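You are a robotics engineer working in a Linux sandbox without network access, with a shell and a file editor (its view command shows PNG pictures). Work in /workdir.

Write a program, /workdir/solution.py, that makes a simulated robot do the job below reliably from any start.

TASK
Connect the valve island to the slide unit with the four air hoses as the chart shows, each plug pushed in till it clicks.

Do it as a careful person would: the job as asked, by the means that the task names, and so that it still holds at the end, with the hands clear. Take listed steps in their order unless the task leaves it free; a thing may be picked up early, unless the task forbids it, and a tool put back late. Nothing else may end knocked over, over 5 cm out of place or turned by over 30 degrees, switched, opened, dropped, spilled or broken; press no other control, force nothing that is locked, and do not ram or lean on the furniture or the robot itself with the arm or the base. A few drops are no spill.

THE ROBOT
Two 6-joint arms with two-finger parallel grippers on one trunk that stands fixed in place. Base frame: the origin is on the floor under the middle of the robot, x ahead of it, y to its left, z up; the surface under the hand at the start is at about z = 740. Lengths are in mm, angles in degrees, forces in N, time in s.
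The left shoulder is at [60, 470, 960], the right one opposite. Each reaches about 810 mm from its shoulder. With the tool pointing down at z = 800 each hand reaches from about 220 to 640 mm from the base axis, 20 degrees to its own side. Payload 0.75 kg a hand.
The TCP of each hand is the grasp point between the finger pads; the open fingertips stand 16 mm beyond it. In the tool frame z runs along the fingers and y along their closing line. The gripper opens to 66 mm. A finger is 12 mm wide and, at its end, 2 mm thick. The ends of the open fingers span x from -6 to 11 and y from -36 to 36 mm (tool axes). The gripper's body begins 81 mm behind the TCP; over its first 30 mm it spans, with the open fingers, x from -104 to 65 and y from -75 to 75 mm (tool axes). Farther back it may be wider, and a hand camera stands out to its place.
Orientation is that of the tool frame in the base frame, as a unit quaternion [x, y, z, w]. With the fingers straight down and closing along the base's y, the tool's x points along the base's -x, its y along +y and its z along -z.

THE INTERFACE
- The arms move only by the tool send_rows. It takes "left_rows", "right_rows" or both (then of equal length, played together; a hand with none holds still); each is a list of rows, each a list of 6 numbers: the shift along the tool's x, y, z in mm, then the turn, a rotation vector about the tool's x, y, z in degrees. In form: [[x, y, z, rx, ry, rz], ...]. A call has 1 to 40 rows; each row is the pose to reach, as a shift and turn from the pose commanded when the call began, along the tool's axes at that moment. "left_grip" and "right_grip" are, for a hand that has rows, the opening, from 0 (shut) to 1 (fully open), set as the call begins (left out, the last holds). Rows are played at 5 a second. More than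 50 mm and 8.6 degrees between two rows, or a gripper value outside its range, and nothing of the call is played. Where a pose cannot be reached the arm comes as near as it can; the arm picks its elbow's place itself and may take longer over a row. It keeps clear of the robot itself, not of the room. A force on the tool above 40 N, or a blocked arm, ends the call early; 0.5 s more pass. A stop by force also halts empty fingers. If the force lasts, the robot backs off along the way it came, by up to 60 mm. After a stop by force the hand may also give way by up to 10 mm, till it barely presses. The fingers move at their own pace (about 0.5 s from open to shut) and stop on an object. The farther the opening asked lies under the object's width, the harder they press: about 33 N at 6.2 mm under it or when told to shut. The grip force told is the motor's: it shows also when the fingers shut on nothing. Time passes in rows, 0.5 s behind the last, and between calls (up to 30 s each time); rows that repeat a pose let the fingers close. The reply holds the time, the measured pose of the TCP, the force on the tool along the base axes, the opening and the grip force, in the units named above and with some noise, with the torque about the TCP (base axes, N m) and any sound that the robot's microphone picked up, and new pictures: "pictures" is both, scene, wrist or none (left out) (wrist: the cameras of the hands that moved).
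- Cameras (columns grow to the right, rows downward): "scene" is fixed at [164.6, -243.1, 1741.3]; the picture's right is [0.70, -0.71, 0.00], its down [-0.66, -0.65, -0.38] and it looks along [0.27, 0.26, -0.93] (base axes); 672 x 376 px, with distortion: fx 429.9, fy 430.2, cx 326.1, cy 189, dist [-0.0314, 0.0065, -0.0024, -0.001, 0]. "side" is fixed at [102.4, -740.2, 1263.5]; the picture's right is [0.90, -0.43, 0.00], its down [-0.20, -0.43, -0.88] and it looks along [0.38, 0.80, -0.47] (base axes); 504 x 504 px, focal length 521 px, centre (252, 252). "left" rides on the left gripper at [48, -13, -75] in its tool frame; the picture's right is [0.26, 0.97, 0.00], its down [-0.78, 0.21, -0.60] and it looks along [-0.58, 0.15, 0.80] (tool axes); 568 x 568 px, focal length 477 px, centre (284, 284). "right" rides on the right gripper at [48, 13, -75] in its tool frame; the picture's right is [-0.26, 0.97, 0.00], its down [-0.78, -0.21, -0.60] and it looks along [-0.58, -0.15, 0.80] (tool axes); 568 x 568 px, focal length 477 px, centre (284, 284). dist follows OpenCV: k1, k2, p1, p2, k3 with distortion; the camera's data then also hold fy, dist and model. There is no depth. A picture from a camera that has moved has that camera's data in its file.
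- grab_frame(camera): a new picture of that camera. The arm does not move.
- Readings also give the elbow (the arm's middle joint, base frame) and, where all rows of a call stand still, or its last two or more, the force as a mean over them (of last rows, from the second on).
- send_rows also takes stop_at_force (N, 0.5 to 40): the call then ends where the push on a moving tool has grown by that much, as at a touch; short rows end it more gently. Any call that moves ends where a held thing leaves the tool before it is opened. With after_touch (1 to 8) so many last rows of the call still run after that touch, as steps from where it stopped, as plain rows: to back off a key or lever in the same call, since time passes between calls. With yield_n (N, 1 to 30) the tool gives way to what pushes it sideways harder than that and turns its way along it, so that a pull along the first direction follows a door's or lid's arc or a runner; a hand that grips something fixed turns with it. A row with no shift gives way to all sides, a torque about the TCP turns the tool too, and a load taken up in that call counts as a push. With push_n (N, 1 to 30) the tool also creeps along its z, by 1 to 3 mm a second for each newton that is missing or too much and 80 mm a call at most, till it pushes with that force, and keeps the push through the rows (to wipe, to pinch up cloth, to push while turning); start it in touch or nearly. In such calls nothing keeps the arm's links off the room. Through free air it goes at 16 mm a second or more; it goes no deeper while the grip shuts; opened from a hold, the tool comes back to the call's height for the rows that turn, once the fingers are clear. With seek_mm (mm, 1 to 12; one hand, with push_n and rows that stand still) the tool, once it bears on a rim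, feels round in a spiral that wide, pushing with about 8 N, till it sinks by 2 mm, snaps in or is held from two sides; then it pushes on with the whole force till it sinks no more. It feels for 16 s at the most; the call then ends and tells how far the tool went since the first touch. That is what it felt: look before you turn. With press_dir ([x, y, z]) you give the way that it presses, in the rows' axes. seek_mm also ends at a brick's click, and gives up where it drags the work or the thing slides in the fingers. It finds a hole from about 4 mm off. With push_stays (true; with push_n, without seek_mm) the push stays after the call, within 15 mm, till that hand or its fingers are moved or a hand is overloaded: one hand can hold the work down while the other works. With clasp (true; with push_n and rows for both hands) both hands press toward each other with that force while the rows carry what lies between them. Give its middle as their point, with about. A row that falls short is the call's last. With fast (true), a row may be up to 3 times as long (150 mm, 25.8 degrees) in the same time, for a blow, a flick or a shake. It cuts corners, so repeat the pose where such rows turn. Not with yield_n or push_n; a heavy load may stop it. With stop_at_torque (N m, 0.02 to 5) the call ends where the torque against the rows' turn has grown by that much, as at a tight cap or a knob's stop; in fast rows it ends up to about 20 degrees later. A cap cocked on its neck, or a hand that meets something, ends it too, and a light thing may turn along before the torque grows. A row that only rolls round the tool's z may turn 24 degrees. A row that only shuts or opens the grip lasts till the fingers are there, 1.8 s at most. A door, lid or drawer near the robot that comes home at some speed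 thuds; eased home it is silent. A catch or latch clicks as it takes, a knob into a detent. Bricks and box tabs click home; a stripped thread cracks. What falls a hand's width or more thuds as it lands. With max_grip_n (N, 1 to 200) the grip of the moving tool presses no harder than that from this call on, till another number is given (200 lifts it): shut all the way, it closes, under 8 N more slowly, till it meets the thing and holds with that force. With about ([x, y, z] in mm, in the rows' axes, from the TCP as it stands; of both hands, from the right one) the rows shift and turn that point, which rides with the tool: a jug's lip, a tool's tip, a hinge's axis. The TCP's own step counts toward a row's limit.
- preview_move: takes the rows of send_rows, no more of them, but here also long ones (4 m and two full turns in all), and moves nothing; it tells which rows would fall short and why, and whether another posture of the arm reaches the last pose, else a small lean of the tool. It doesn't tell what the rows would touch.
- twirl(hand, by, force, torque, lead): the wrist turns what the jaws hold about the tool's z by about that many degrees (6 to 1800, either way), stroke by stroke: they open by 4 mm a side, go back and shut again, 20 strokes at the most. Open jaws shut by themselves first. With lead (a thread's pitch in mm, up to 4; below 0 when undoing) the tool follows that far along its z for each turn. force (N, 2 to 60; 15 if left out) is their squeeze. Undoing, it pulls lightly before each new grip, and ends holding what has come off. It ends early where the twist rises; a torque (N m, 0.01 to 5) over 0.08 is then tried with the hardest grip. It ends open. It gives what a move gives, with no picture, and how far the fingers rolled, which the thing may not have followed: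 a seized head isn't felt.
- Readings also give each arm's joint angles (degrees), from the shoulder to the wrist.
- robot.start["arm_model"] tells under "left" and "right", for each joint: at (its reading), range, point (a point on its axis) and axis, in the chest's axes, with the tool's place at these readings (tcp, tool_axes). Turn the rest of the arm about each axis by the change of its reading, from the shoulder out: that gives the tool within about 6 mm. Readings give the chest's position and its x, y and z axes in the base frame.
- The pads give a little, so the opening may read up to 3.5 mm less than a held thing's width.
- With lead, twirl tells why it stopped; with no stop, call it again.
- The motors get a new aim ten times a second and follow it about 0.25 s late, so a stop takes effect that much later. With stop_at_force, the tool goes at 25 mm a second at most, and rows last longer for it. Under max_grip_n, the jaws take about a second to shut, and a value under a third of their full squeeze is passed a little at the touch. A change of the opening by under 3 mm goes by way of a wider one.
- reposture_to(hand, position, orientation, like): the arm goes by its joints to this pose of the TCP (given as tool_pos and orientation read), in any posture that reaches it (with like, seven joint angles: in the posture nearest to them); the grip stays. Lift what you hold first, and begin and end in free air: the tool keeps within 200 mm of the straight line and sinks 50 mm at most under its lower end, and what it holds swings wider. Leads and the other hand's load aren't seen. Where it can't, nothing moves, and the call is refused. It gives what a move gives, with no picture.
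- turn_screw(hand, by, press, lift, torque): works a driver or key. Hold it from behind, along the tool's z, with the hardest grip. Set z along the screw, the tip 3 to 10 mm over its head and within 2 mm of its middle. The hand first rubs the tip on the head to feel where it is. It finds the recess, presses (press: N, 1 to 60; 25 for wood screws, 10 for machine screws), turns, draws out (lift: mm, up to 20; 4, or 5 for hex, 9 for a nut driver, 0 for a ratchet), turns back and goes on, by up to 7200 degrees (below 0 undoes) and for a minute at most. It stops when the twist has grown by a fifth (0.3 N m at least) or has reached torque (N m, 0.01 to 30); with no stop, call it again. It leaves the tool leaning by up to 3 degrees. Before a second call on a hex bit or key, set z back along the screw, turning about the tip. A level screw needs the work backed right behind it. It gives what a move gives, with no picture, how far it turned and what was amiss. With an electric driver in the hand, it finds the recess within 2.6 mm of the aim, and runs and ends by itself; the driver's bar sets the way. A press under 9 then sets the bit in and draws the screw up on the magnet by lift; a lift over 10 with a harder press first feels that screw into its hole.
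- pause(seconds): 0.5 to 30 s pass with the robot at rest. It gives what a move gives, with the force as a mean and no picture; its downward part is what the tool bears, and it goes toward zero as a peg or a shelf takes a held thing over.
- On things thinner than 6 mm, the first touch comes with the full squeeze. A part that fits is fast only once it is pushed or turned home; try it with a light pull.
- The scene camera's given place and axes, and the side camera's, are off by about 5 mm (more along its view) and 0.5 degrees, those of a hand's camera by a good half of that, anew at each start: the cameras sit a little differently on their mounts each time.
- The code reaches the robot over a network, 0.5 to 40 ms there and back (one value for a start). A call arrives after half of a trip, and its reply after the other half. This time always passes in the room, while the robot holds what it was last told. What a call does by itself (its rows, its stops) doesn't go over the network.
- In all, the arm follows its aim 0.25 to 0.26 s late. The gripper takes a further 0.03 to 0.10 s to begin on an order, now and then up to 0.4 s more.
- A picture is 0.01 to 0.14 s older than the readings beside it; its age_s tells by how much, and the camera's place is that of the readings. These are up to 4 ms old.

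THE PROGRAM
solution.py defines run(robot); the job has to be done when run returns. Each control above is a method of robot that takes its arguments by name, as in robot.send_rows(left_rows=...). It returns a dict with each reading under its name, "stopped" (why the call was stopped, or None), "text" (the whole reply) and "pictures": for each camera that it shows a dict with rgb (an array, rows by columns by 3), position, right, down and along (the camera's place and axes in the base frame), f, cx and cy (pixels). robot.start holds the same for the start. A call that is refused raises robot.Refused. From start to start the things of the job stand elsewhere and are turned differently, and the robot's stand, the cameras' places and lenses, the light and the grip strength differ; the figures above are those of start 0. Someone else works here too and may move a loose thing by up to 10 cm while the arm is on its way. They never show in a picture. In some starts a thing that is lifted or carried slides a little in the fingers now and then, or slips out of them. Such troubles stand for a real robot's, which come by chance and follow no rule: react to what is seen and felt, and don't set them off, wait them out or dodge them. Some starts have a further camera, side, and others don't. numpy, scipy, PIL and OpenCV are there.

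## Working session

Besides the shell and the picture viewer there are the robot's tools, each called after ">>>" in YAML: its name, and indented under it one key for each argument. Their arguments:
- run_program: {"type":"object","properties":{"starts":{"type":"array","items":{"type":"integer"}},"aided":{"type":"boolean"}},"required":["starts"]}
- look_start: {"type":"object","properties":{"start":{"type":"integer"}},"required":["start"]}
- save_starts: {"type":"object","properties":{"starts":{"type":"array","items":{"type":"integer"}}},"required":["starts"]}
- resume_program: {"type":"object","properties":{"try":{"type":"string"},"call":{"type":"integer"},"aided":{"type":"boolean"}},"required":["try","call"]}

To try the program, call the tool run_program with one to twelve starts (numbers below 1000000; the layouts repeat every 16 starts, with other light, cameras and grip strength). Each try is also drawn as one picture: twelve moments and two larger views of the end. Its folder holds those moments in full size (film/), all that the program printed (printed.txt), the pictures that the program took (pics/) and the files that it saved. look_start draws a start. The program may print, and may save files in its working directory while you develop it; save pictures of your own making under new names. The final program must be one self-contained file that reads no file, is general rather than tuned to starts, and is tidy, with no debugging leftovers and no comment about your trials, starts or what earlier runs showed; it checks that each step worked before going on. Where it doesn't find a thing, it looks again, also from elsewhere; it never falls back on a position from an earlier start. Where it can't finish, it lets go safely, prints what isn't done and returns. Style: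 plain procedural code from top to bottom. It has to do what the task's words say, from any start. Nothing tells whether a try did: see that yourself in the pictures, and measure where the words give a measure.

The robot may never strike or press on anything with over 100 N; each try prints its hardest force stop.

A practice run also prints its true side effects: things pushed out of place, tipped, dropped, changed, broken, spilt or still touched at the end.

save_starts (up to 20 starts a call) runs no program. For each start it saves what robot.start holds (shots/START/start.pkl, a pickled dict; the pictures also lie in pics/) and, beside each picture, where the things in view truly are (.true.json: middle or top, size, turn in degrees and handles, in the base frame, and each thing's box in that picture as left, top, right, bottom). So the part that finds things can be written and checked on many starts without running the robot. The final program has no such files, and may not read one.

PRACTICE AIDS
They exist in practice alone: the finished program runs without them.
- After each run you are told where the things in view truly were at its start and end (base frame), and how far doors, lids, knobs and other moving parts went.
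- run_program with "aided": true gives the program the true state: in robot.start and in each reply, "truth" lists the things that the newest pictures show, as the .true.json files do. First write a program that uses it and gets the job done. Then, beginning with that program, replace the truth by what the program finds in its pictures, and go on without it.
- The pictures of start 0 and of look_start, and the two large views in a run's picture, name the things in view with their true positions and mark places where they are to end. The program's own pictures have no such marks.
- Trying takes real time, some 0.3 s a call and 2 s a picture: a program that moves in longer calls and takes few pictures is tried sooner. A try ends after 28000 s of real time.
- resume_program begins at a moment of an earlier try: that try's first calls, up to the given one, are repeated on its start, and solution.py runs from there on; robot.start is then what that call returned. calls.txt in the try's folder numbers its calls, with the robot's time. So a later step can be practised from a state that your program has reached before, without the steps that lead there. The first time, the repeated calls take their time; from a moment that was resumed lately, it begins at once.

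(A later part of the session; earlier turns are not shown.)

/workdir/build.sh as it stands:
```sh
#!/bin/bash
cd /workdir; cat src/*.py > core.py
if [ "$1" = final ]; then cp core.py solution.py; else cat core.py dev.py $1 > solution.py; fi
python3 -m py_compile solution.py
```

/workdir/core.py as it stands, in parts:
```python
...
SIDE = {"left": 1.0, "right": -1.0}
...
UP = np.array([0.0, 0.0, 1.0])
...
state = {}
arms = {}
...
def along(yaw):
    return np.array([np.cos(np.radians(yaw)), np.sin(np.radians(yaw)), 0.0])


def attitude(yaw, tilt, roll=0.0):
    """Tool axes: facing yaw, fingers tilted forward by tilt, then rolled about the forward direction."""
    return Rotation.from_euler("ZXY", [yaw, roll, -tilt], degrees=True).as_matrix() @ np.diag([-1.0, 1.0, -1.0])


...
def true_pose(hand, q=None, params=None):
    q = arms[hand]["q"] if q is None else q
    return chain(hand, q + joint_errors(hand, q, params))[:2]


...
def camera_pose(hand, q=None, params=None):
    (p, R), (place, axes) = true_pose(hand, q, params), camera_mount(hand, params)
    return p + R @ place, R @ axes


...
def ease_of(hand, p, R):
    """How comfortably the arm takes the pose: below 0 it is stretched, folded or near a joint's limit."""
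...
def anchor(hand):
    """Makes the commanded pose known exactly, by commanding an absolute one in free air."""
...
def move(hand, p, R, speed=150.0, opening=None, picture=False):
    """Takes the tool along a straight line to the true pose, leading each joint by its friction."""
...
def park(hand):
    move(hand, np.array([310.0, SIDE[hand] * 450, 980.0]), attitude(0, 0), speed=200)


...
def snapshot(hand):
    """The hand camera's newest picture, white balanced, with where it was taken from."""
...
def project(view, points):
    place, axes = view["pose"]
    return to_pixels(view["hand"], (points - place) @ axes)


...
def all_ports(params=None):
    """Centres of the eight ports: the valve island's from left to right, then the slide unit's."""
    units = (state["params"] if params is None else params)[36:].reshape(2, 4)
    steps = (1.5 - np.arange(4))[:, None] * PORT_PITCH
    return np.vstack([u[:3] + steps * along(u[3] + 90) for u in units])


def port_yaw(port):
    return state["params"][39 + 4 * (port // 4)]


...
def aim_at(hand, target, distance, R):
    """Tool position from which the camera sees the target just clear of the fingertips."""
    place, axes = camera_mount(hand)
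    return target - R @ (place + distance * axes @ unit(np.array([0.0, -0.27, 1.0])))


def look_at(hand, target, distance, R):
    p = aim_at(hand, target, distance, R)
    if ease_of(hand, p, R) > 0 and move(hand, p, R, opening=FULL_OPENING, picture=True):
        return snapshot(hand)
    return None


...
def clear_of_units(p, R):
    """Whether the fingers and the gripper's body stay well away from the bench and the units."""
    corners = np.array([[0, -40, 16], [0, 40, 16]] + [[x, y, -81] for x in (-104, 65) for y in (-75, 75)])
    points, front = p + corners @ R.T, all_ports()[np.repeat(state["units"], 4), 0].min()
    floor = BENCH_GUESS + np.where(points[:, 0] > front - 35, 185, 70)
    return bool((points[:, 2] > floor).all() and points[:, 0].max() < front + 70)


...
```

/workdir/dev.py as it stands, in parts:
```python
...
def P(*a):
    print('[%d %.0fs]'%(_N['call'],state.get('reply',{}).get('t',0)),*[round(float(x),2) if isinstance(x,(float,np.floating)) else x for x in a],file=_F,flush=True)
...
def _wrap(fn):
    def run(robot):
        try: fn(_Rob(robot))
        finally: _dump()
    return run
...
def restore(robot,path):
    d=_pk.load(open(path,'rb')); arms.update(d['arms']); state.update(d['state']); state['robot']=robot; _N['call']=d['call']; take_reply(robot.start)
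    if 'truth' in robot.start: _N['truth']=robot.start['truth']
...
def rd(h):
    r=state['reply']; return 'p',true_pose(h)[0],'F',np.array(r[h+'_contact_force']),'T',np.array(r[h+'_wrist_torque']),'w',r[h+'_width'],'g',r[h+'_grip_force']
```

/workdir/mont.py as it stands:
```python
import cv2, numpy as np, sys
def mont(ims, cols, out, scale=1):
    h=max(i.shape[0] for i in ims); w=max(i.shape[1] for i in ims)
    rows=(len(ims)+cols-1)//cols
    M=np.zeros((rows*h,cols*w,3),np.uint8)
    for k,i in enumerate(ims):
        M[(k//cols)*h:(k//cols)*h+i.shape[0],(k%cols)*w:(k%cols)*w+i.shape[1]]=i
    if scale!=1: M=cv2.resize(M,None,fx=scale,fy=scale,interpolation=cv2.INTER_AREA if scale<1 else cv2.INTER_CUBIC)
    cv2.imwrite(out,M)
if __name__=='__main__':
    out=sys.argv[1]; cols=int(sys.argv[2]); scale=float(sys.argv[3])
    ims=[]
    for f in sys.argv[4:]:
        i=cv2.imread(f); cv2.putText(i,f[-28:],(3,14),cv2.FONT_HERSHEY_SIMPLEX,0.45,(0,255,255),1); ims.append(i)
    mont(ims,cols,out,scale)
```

View /workdir/v/a.png

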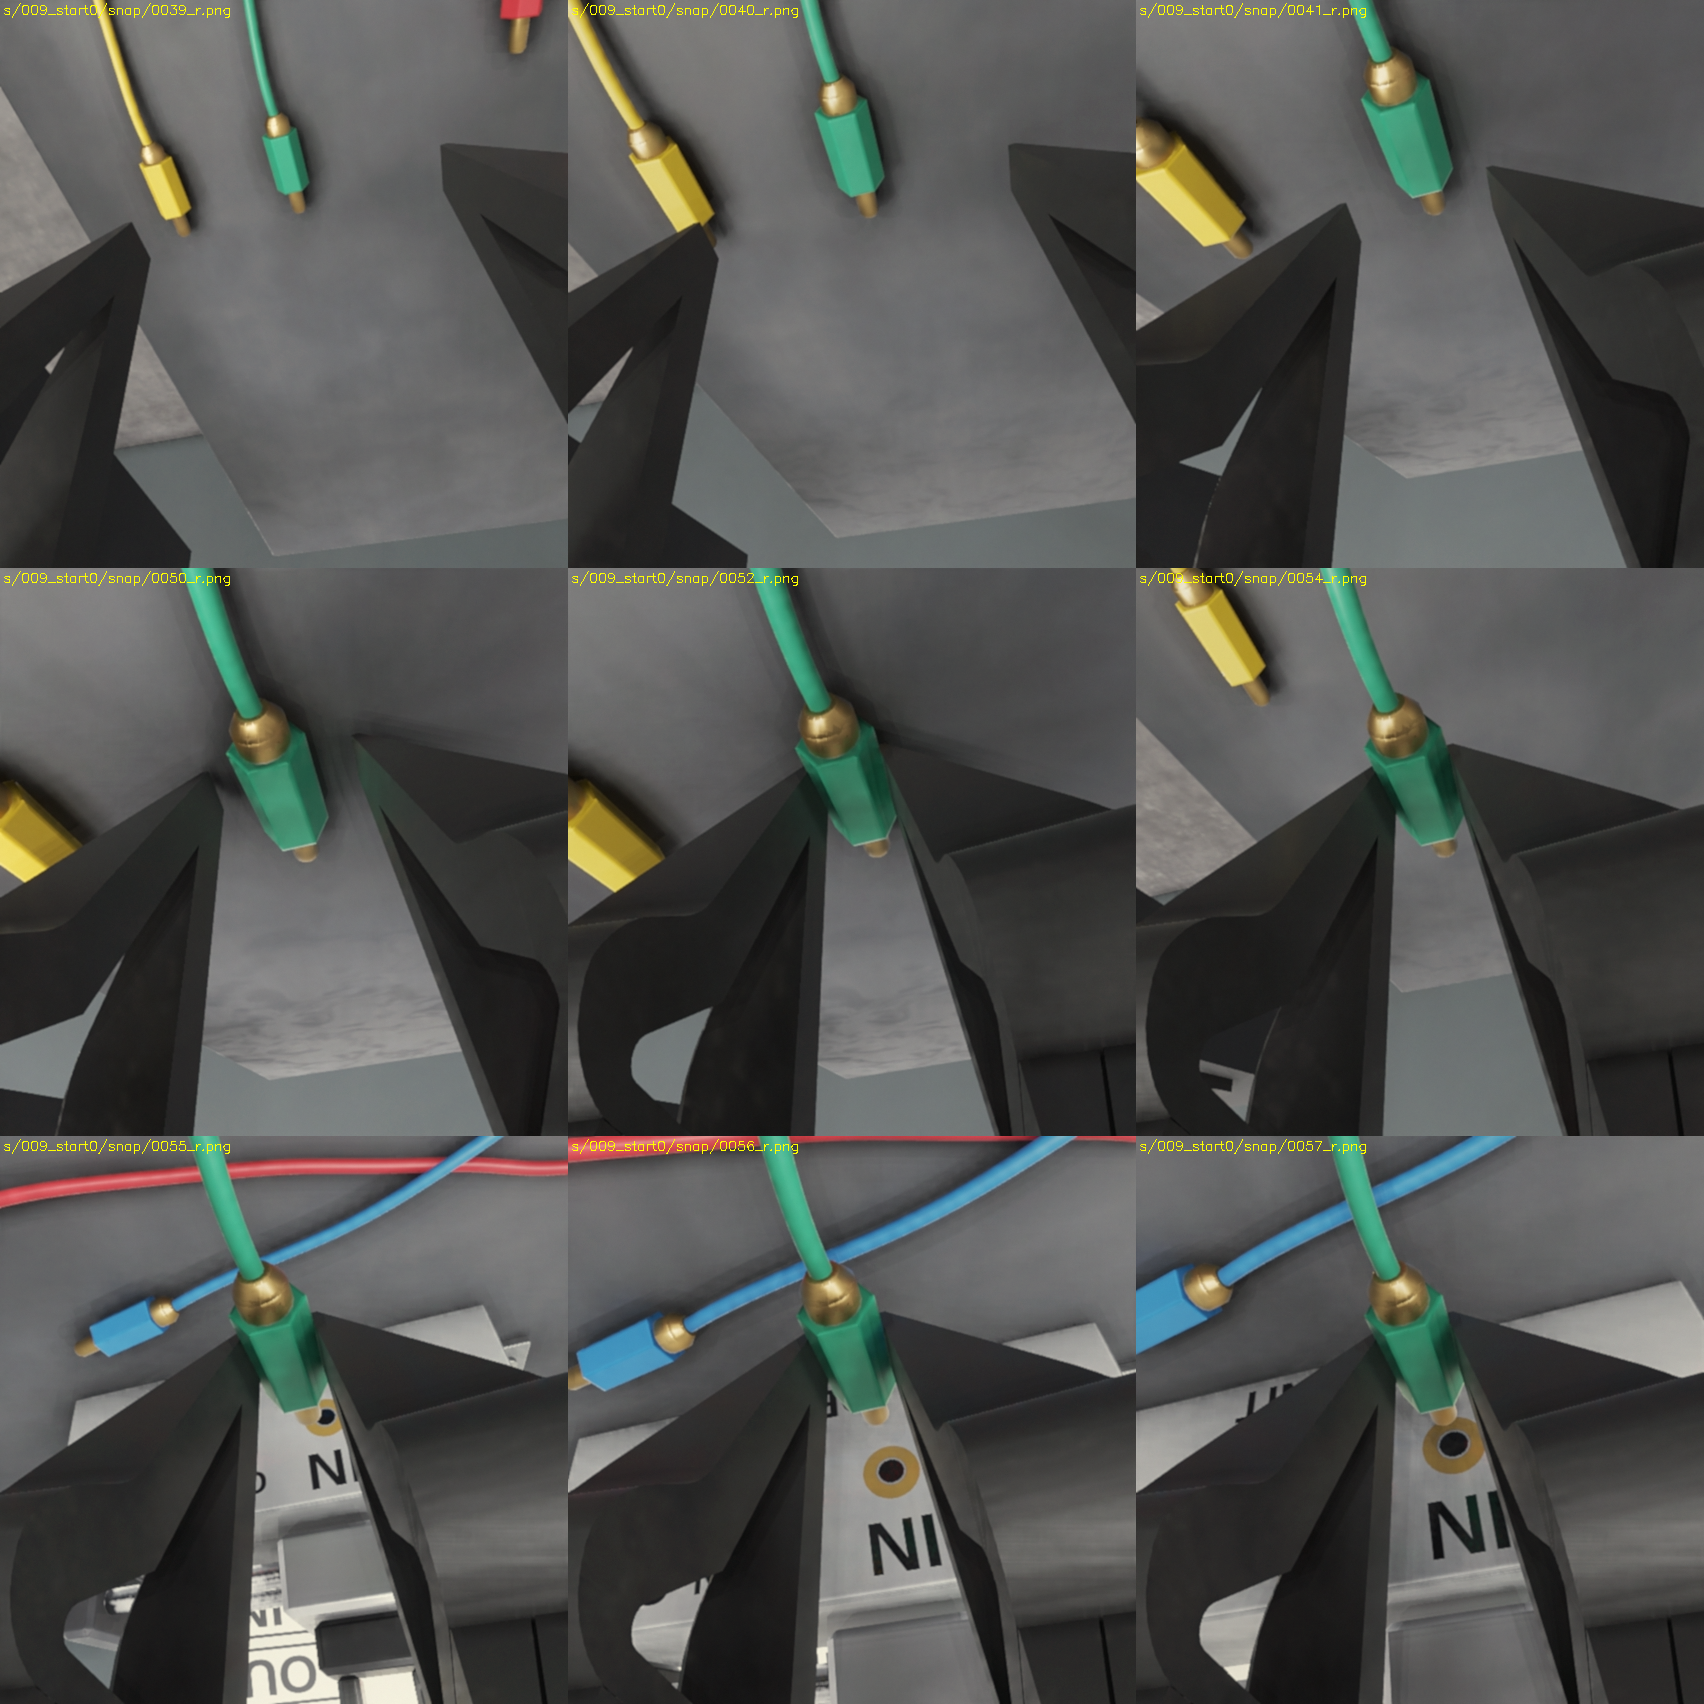

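```bash
cd /workdir && cat > exp4.py <<'E'
def _exp(robot):
    restore(robot,'/workdir/runs/009_start0/cp_front.pkl')
    h='right'; tilt=20
    port=all_ports()[5]; R=attitude(port_yaw(5),tilt); a=along(port_yaw(5))
    base=port-25*a-12*R[:,2]
    for s in (-4,-2,0,2,4,6,8,10,12,14,16,18,20,22):
        move(h,base+s*a,R,speed=20,picture=s in (-2,2,6,12,22)); P(s,true_pose(h)[0]-base,*rd(h)[2:])
        if s in (-2,2,6,12,22): snapshot(h)
        if state['reply']['stopped']: break
    for s in (14,12,10,8,6):
        move(h,base+s*a,R,speed=20); P(s,true_pose(h)[0]-base,*rd(h)[2:])
    snapshot(h)
run=_wrap(_exp)
E
./build.sh exp4.py; tail -3 runs/009_start0/calls.txt
```

```text
55 197.4 s send_rows
56 199.4 s send_rows
57 201.8 s send_rows
```

>>> resume_program:
  try: "009_start0"
  call: 57
  aided: true

```text
start 0: the program ran to its end; ended at 236 s after 20 calls; force stops 0; side effects: green hose b is still touched; picture: runs/010_start0/film.png
truly, at the start (base frame, mm): blue air hose middle [425.0, 57.0, 743.0]; blue plug middle [388.0, 349.0, 746.0], turned -172.0 degrees; blue plug middle [489.0, -231.0, 746.0], turned -153.0 degrees; yellow air hose middle [276.0, -18.0, 743.0]; yellow plug middle [282.0, 279.0, 746.0], turned 175.0 degrees; yellow plug middle [271.0, -316.0, 746.0], turned 175.0 degrees; red air hose middle [487.0, 20.0, 743.0]; red plug middle [532.0, 314.0, 746.0], turned 166.0 degrees; red plug middle [428.0, -271.0, 746.0], turned 171.0 degrees; green air hose middle [327.0, -20.0, 743.0]; green plug middle [326.0, 278.0, 746.0], turned 176.0 degrees; green plug middle [328.0, -317.0, 746.0], turned 177.0 degrees
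truly, at the end (base frame, mm): blue air hose middle [425.0, 57.0, 743.0]; blue plug middle [388.0, 349.0, 746.0], turned -172.0 degrees; blue plug middle [489.0, -231.0, 746.0], turned -153.0 degrees; yellow air hose middle [276.0, -18.0, 743.0]; yellow plug middle [282.0, 279.0, 746.0], turned 175.0 degrees; yellow plug middle [271.0, -316.0, 746.0], turned 175.0 degrees; red air hose middle [487.0, 20.0, 743.0]; red plug middle [532.0, 314.0, 746.0], turned 166.0 degrees; red plug middle [428.0, -271.0, 746.0], turned 171.0 degrees; green air hose middle [342.0, 9.0, 748.0]; green plug middle [325.0, 287.0, 746.0], turned 172.0 degrees; green plug middle [507.0, -163.0, 780.0], turned 162.0 degrees; hose chart middle [742.0, -109.0, 873.0], turned -101.0 degrees
```

```bash
cd /workdir && cat runs/010_start0/out.txt; python3 mont.py v/a.png 3 1 runs/010_start0/snap/*.png
```

```text
[58 204s] -4 [-4.7  -0.66  0.02] F [-1.1 -1.4  1.2] T [-0.03  0.03 -0.07] w 13.5 g 32.8
[59 205s] -2 [-3.19 -0.47 -0.33] F [-2.4 -2.2  0.3] T [-0.01 -0.01  0.02] w 13.5 g 32.9
[60 207s] 0 [-1.04  0.14 -0.6 ] F [-2.5 -0.5  0.6] T [ 0.02 -0.03  0.05] w 13.5 g 33.2
[61 209s] 2 [ 1.7  -0.37 -0.6 ] F [-2.5 -2.5  1. ] T [ 0.02 -0.06  0.03] w 13.5 g 32.8
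[62 210s] 4 [ 3.7  -0.57 -0.45] F [-2.2 -1.3  0.9] T [ 0.06 -0.05  0.  ] w 13.5 g 32.8
[63 212s] 6 [ 5.94 -0.34 -0.16] F [-4.2 -3.5  1.1] T [ 0.02 -0.09 -0.01] w 13.5 g 32.8
[64 214s] 8 [ 6.82 -0.4  -0.17] F [-5.8 -4.4  2.1] T [ 0.01 -0.05 -0.03] w 13.5 g 33.0
[65 216s] 10 [ 9.71 -0.4  -0.38] F [-6.1 -3.1  2.2] T [ 0.03  0.03 -0.04] w 13.5 g 33.4
[66 217s] 12 [10.6  -0.1  -0.03] F [-8.  -4.6 -0.1] T [-0.13  0.03 -0.06] w 13.5 g 32.6
[67 219s] 14 [12.23 -0.01 -0.38] F [-12.5  -7.5   6.1] T [-0.05 -0.02 -0.15] w 13.5 g 33.3
[68 221s] 16 [12.59  0.26 -0.59] F [-14.5  -9.2   6.8] T [-0.09 -0.02 -0.11] w 13.5 g 33.0
[69 223s] 18 [13.58  0.3  -1.2 ] F [-15.   -8.7   7. ] T [-0.07  0.06 -0.15] w 13.5 g 33.1
[70 223s] TEXT ['heard: snap']
[70 225s] 20 [15.41 -0.12 -1.26] F [-12.7  -7.    5. ] T [-0.08  0.12 -0.18] w 13.5 g 32.9
[71 227s] 22 [16.69  0.2  -1.3 ] F [-21.1 -12.1  10.8] T [-0.11  0.07 -0.12] w 13.5 g 32.7
[72 228s] 14 [16.07 -0.16 -1.12] F [ 3.5  1.6 -2.7] T [-0.06  0.18  0.03] w 13.5 g 33.1
[73 230s] 12 [15.89 -0.3  -0.98] F [ 7.4  3.9 -3.6] T [-0.01  0.16  0.03] w 13.5 g 32.9
[74 232s] 10 [12.62 -0.59 -0.32] F [12.3  7.6 -6.8] T [0.09 0.01 0.15] w 13.5 g 33.0
[75 232s] TEXT ['heard: pop']
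[75 234s] 8 [ 5.59 -0.51 -0.33] F [ 4.1  2.9 -2.3] T [ 0.07 -0.01  0.01] w 13.5 g 33.1
[76 236s] 6 [ 6.34 -0.65  0.  ] F [-5.9 -2.5 -4.5] T [-0.08  0.22 -0.05] w 13.5 g 33.5
[77 236s] TEXT ['taken']
```

View /workdir/v/a.png

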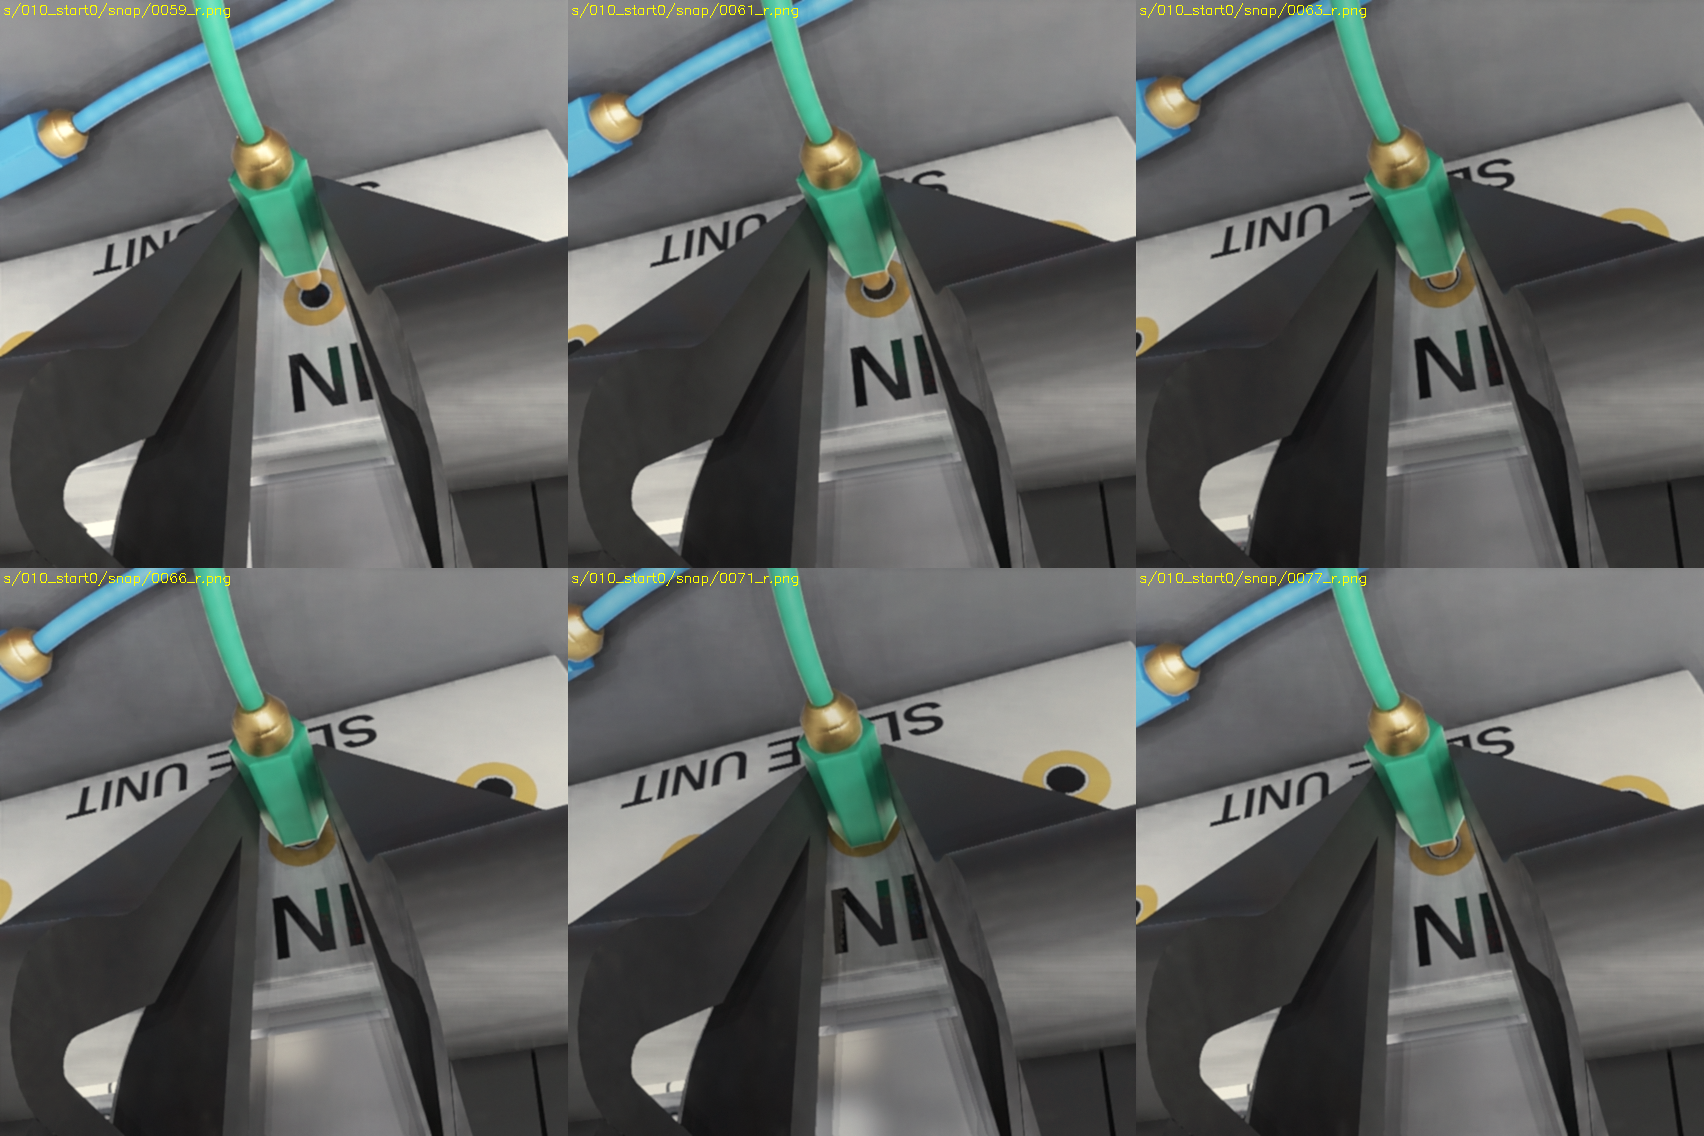

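```bash
cd /workdir && cat > exp5.py <<'E'
def _exp(robot):
    restore(robot,'/workdir/runs/008_start0/cp_plugs.pkl')
    anchor('left');anchor('right')
    out=[]
    T=np.array([330,-110,900.])
    move('right',T,attitude(0,0),opening=14)
    R=attitude(-90,50); p=aim_at('left',T+[0,0,60],300,R); P(p,ease_of('left',p,R))
    for yaw in (0,90,-90):
        move('right',T,attitude(yaw,0),opening=14)
        v=look_at('left',T+[0,0,60],300,R)
        out.append((v,true_pose('right')))
    park('right')
    ports=all_ports()
    for h,i in (('left',0),('right',1)):
        for yaw,dist in ((70,300),(90,300)):
            c=ports[4*i:4*i+4].mean(0)+[30,0,40]
            for tl in (35,25,15,5):
                R=attitude(-SIDE[h]*yaw,tl); p=aim_at(h,c,dist+80,R)
                if ease_of(h,p,R)>0 and clear_of_units(p,R):
                    out.append((look_at(h,c,dist+80,R),None)); break
        park(h)
    _pk.dump(out,open('out.pkl','wb'))
run=_wrap(_exp)
E
./build.sh exp5.py
```

```text
(no output)
```

>>> resume_program:
  try: "008_start0"
  call: 37

```text
start 0: the program ran to its end; ended at 215 s after 15 calls; force stops 0; side effects: none; picture: runs/011_start0/film.png
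truly, at the start (base frame, mm): blue air hose middle [425.0, 57.0, 743.0]; blue plug middle [388.0, 349.0, 746.0], turned -172.0 degrees; blue plug middle [489.0, -231.0, 746.0], turned -153.0 degrees; yellow air hose middle [276.0, -18.0, 743.0]; yellow plug middle [282.0, 279.0, 746.0], turned 175.0 degrees; yellow plug middle [271.0, -316.0, 746.0], turned 175.0 degrees; red air hose middle [487.0, 20.0, 743.0]; red plug middle [532.0, 314.0, 746.0], turned 166.0 degrees; red plug middle [428.0, -271.0, 746.0], turned 171.0 degrees; green air hose middle [327.0, -20.0, 743.0]; green plug middle [326.0, 278.0, 746.0], turned 176.0 degrees; green plug middle [328.0, -317.0, 746.0], turned 177.0 degrees
truly, at the end (base frame, mm): blue air hose middle [425.0, 57.0, 743.0]; blue plug middle [388.0, 349.0, 746.0], turned -172.0 degrees; blue plug middle [489.0, -231.0, 746.0], turned -153.0 degrees; yellow air hose middle [276.0, -18.0, 743.0]; yellow plug middle [282.0, 279.0, 746.0], turned 175.0 degrees; yellow plug middle [271.0, -316.0, 746.0], turned 175.0 degrees; red air hose middle [487.0, 20.0, 743.0]; red plug middle [532.0, 314.0, 746.0], turned 166.0 degrees; red plug middle [428.0, -271.0, 746.0], turned 171.0 degrees; green air hose middle [327.0, -20.0, 743.0]; green plug middle [326.0, 278.0, 746.0], turned 176.0 degrees; green plug middle [328.0, -317.0, 746.0], turned 177.0 degrees
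```

```bash
cd /workdir && cat > off.py <<'E'
import pickle,numpy as np,cv2,glob,os
from core import *
import core
from mont import mont
np.set_printoptions(suppress=True,linewidth=200,precision=2)
def load(run,name='end.pkl'):
    d=pickle.load(open(f'runs/{run}/{name}','rb')); arms.update(d['arms']); state.update(d['state']); return d
def view(path):
    path=path.rsplit('.',1)[0]
    v=pickle.load(open(path+'.pkl','rb')); v['image']=cv2.imread(path+'.png')[...,::-1].astype(np.float32)+4; return v
def img(v,s=1,gain=1):
    im=np.clip((v['image']-4)*gain,0,255).astype(np.uint8)[...,::-1].copy()
    return cv2.resize(im,None,fx=s,fy=s,interpolation=cv2.INTER_CUBIC) if s!=1 else im
E
cat > t9.py <<'E'
from off import *
load('011_start0')
out=pickle.load(open('runs/011_start0/out.pkl','rb'))
ims=[]
for k,(v,pose) in enumerate(out[:3]):
    p,R=pose
    # rectify on the tool's plane
    s=3
    a=np.arange(-130,130,1/s); z=np.arange(-210,30,1/s)
    A,Z=np.meshgrid(a,z); ax=R[:,0] if k==0 else R[:,1]
    px=project(v,p+A[...,None]*ax+Z[...,None]*R[:,2]).astype(np.float32)
    im=cv2.remap(img(v,gain=1.6),px,None,cv2.INTER_CUBIC)
    for g in range(-120,130,20):
        cv2.line(im,(int((g+130)*s),0),(int((g+130)*s),im.shape[0]),(0,200,200),1); cv2.putText(im,str(g),(int((g+130)*s)+2,12),0,0.4,(0,255,255))
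    for g in range(-200,30,20):
        cv2.line(im,(0,int((g+210)*s)),(im.shape[1],int((g+210)*s)),(0,200,200),1); cv2.putText(im,str(g),(2,int((g+210)*s)-2),0,0.4,(0,255,255))
    ims.append(im)
mont(ims[:3],3,'v/a.png',0.85)
mont([img(v) for v,_ in out[3:]],4,'v/b.png'); print(len(out))
E
python3 t9.py
```

```text
5
```

View /workdir/v/a.png

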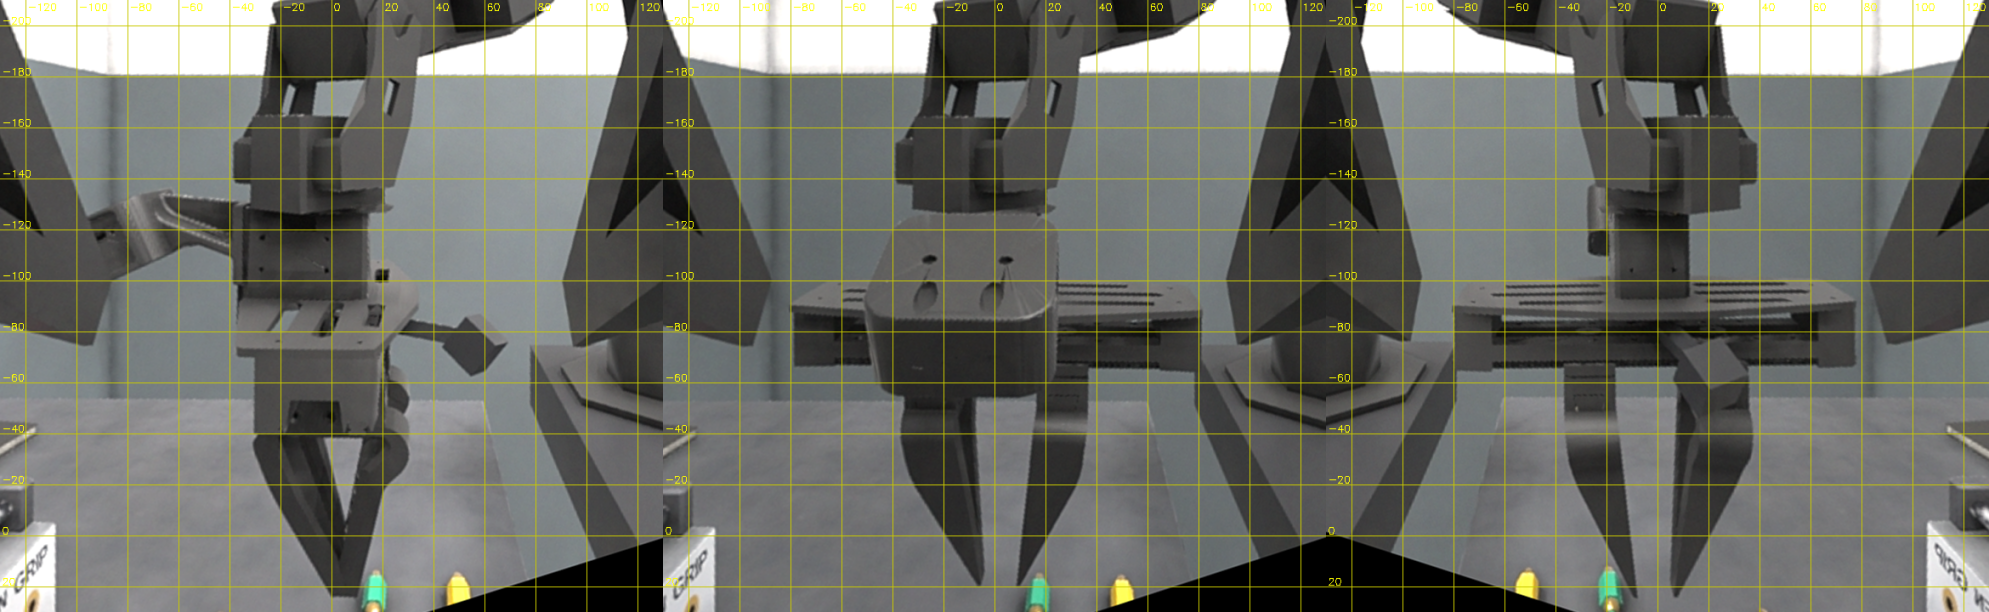

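```bash
cd /workdir && cat > t10.py <<'E'
from off import *
load('011_start0')
out=pickle.load(open('runs/011_start0/out.pkl','rb'))
vs=[v for v,_ in out[3:]]+[view(f'runs/008_start0/snap/{n}.png') for n in ('0010_l','0013_l','0016_r','0019_r','0022_r','0031_l','0035_r')]
U=state['params'][36:].reshape(2,4)
def box(im,v,u,x,y,z,col,s):
    pts=np.array([[a,b,c] for a in x for b in y for c in z],float)
    W=u[:3]+pts[:,:1]*along(u[3])+pts[:,1:2]*along(u[3]+90)+(pts[:,2:]-38)*UP
    px=((project(v,W)+0.5)*s).astype(int)
    for i in range(8):
        for j in range(i):
            if bin(i^j).count('1')==1 and np.abs(px[[i,j]]).max()<5000: cv2.line(im,tuple(px[i]),tuple(px[j]),col,1)
ims=[]
for v in vs:
    v['pose']=camera_pose(v['hand'],v['q']); s=1.15
    im=img(v,s,1.3)
    box(im,v,U[0],(0,60),(-100,100),(0,76),(0,255,0),s)
    box(im,v,U[0],(8,52),(-82,82),(76,125),(0,0,255),s)
    box(im,v,U[1],(0,60),(-100,100),(0,76),(0,255,0),s)
    box(im,v,U[1],(8,52),(-100,100),(76,150),(0,0,255),s)
    ims.append(im)
mont(ims,3,'v/b.png')
E
python3 t10.py
```

```text
(no output)
```

View /workdir/v/b.png

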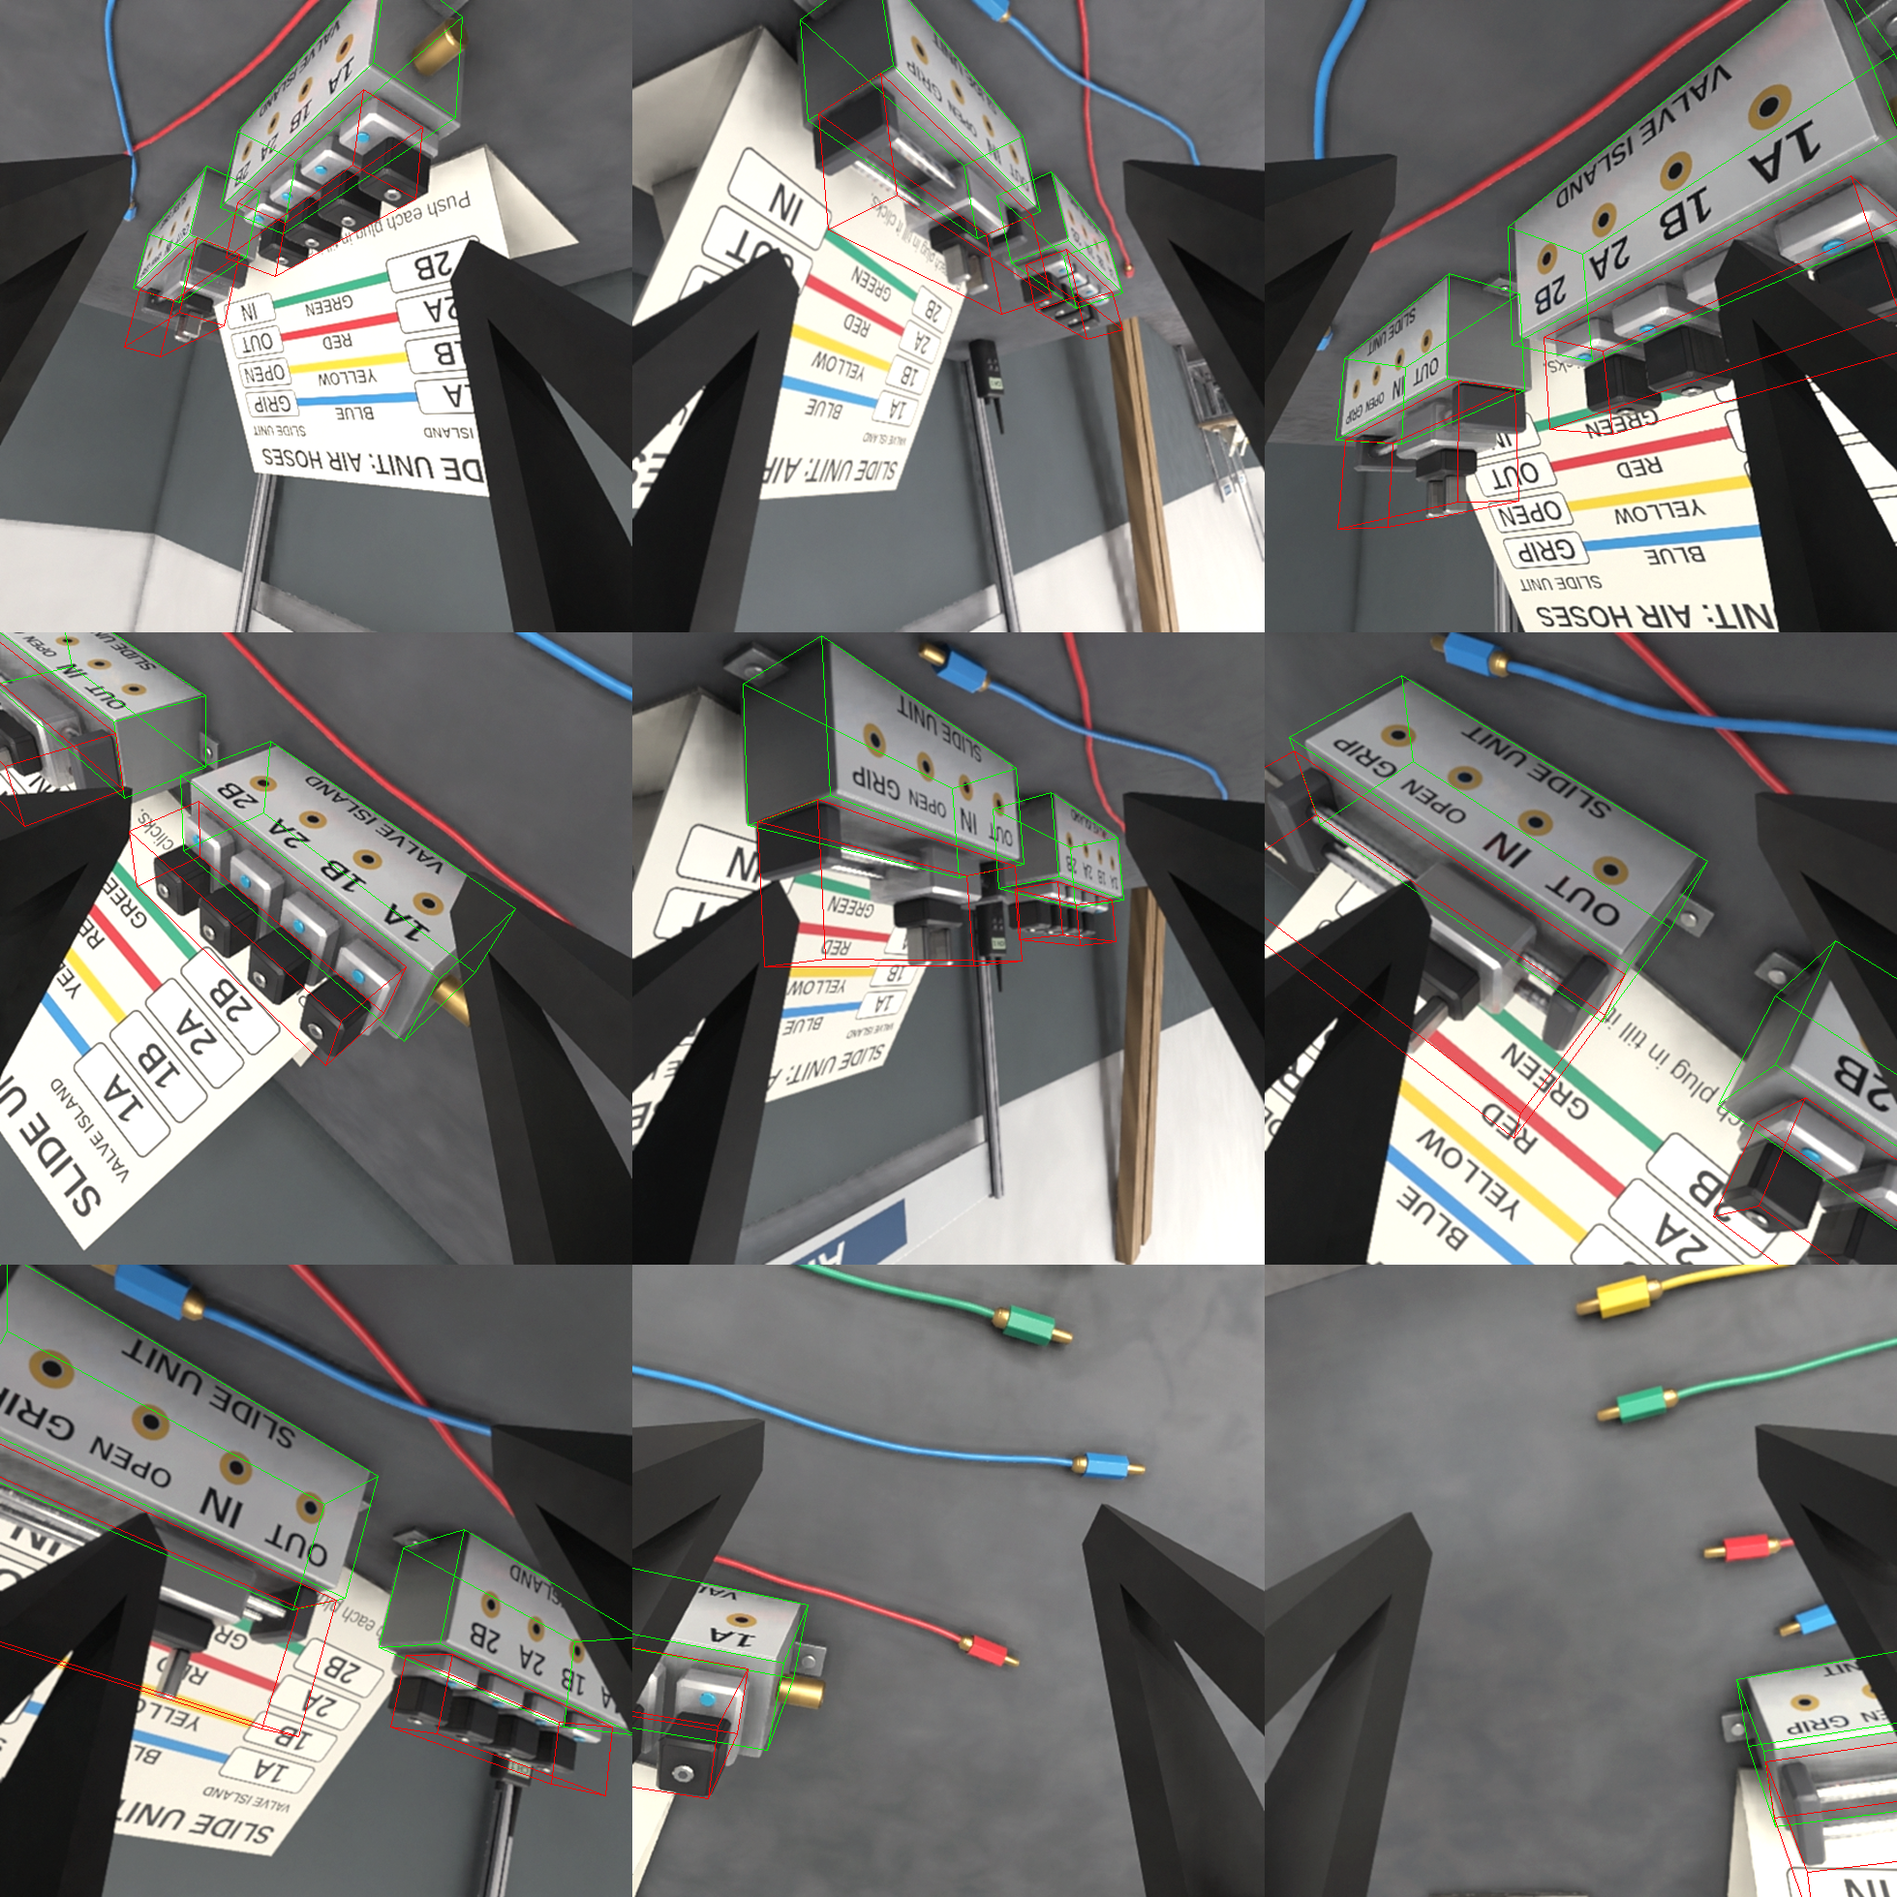

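```bash
cd /workdir && python3 - <<'E'
import json,glob,collections
c=collections.Counter()
for s in range(16):
    seen={}
    for f in glob.glob(f'shots/{s}/pics/*.true.json'):
        for t in json.load(open(f))['things']:
            c[t['name']]+=1
            if 'plug' not in t['name'] and 'air hose' not in t['name']: seen[t['name']]=(t['centre'],t.get('size'),t.get('yaw'))
    print(s,seen)
print(c)
E
python3 mont.py v/a.png 4 0.72 shots/{0..15}/pics/000_scene.png
```

```text
0 {}
1 {}
2 {}
3 {}
4 {}
5 {}
6 {}
7 {}
8 {'hose chart': ([734.0, -68.0, 873.0], [420.0, 193.0, 265.0], -108.0)}
9 {}
10 {}
11 {}
12 {}
13 {}
14 {}
15 {}
Counter({'blue plug': 128, 'yellow plug': 128, 'red plug': 128, 'green plug': 128, 'blue air hose': 64, 'yellow air hose': 64, 'red air hose': 64, 'green air hose': 64, 'hose chart': 4})
```

View /workdir/v/a.png

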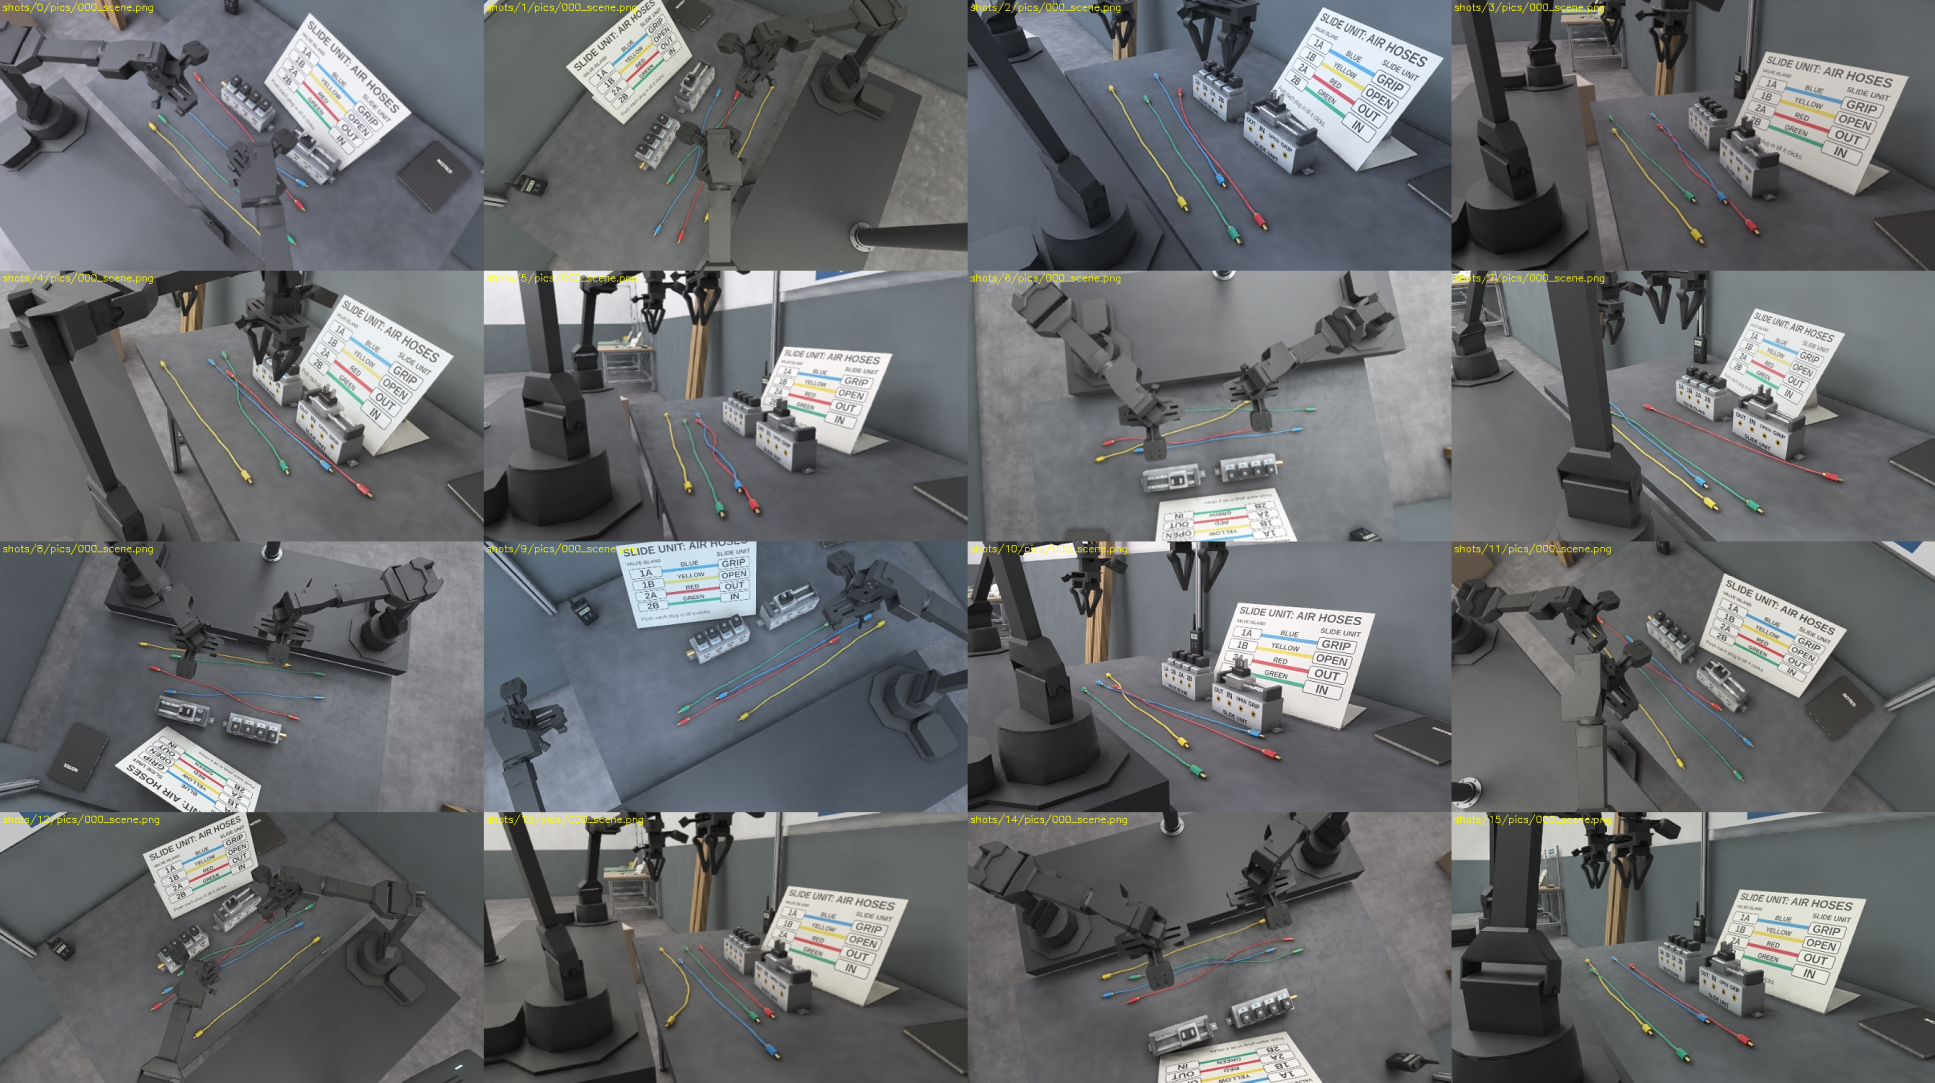

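```bash
cd /workdir && cat > t11.py <<'E'
import json,cv2,numpy as np
from mont import mont
ims=[]
for s,cam in ((0,'scene'),(0,'side'),(14,'scene'),(10,'scene'),(8,'scene'),(5,'scene')):
    j=json.load(open(f'shots/{s}/pics/000_{cam}.json')); im=cv2.imread(f'shots/{s}/pics/000_{cam}.png')
    im=cv2.resize(np.clip(im*1.5,0,255).astype(np.uint8),None,fx=1.4,fy=1.4,interpolation=cv2.INTER_CUBIC)
    R=np.array([j['right'],j['down'],j['along']]); K=np.array([[j.get('fx',j['f']),0,j['cx']],[0,j.get('fy',j['f']),j['cy']],[0,0,1.]])
    def line(a,b,col):
        P=(np.linspace(a,b,60)-j['position'])@R.T; P=P[(P[:,2]>50)&(np.abs(P[:,:2]/P[:,2:]).max(1)<1)]
        if len(P)<2: return
        px=cv2.projectPoints(P,np.zeros(3),np.zeros(3),K,np.array(j.get('dist',[0]*5),float))[0][:,0]*1.4
        for p in px: cv2.circle(im,tuple(p.astype(int)),1,col,-1)
    line([180,-600,830],[180,600,830],(0,255,255)); line([180,-600,740],[180,600,740],(0,0,255))
    ims.append(im)
mont(ims,2,'v/a.png')
E
python3 t11.py
```

```text
(no output)
```

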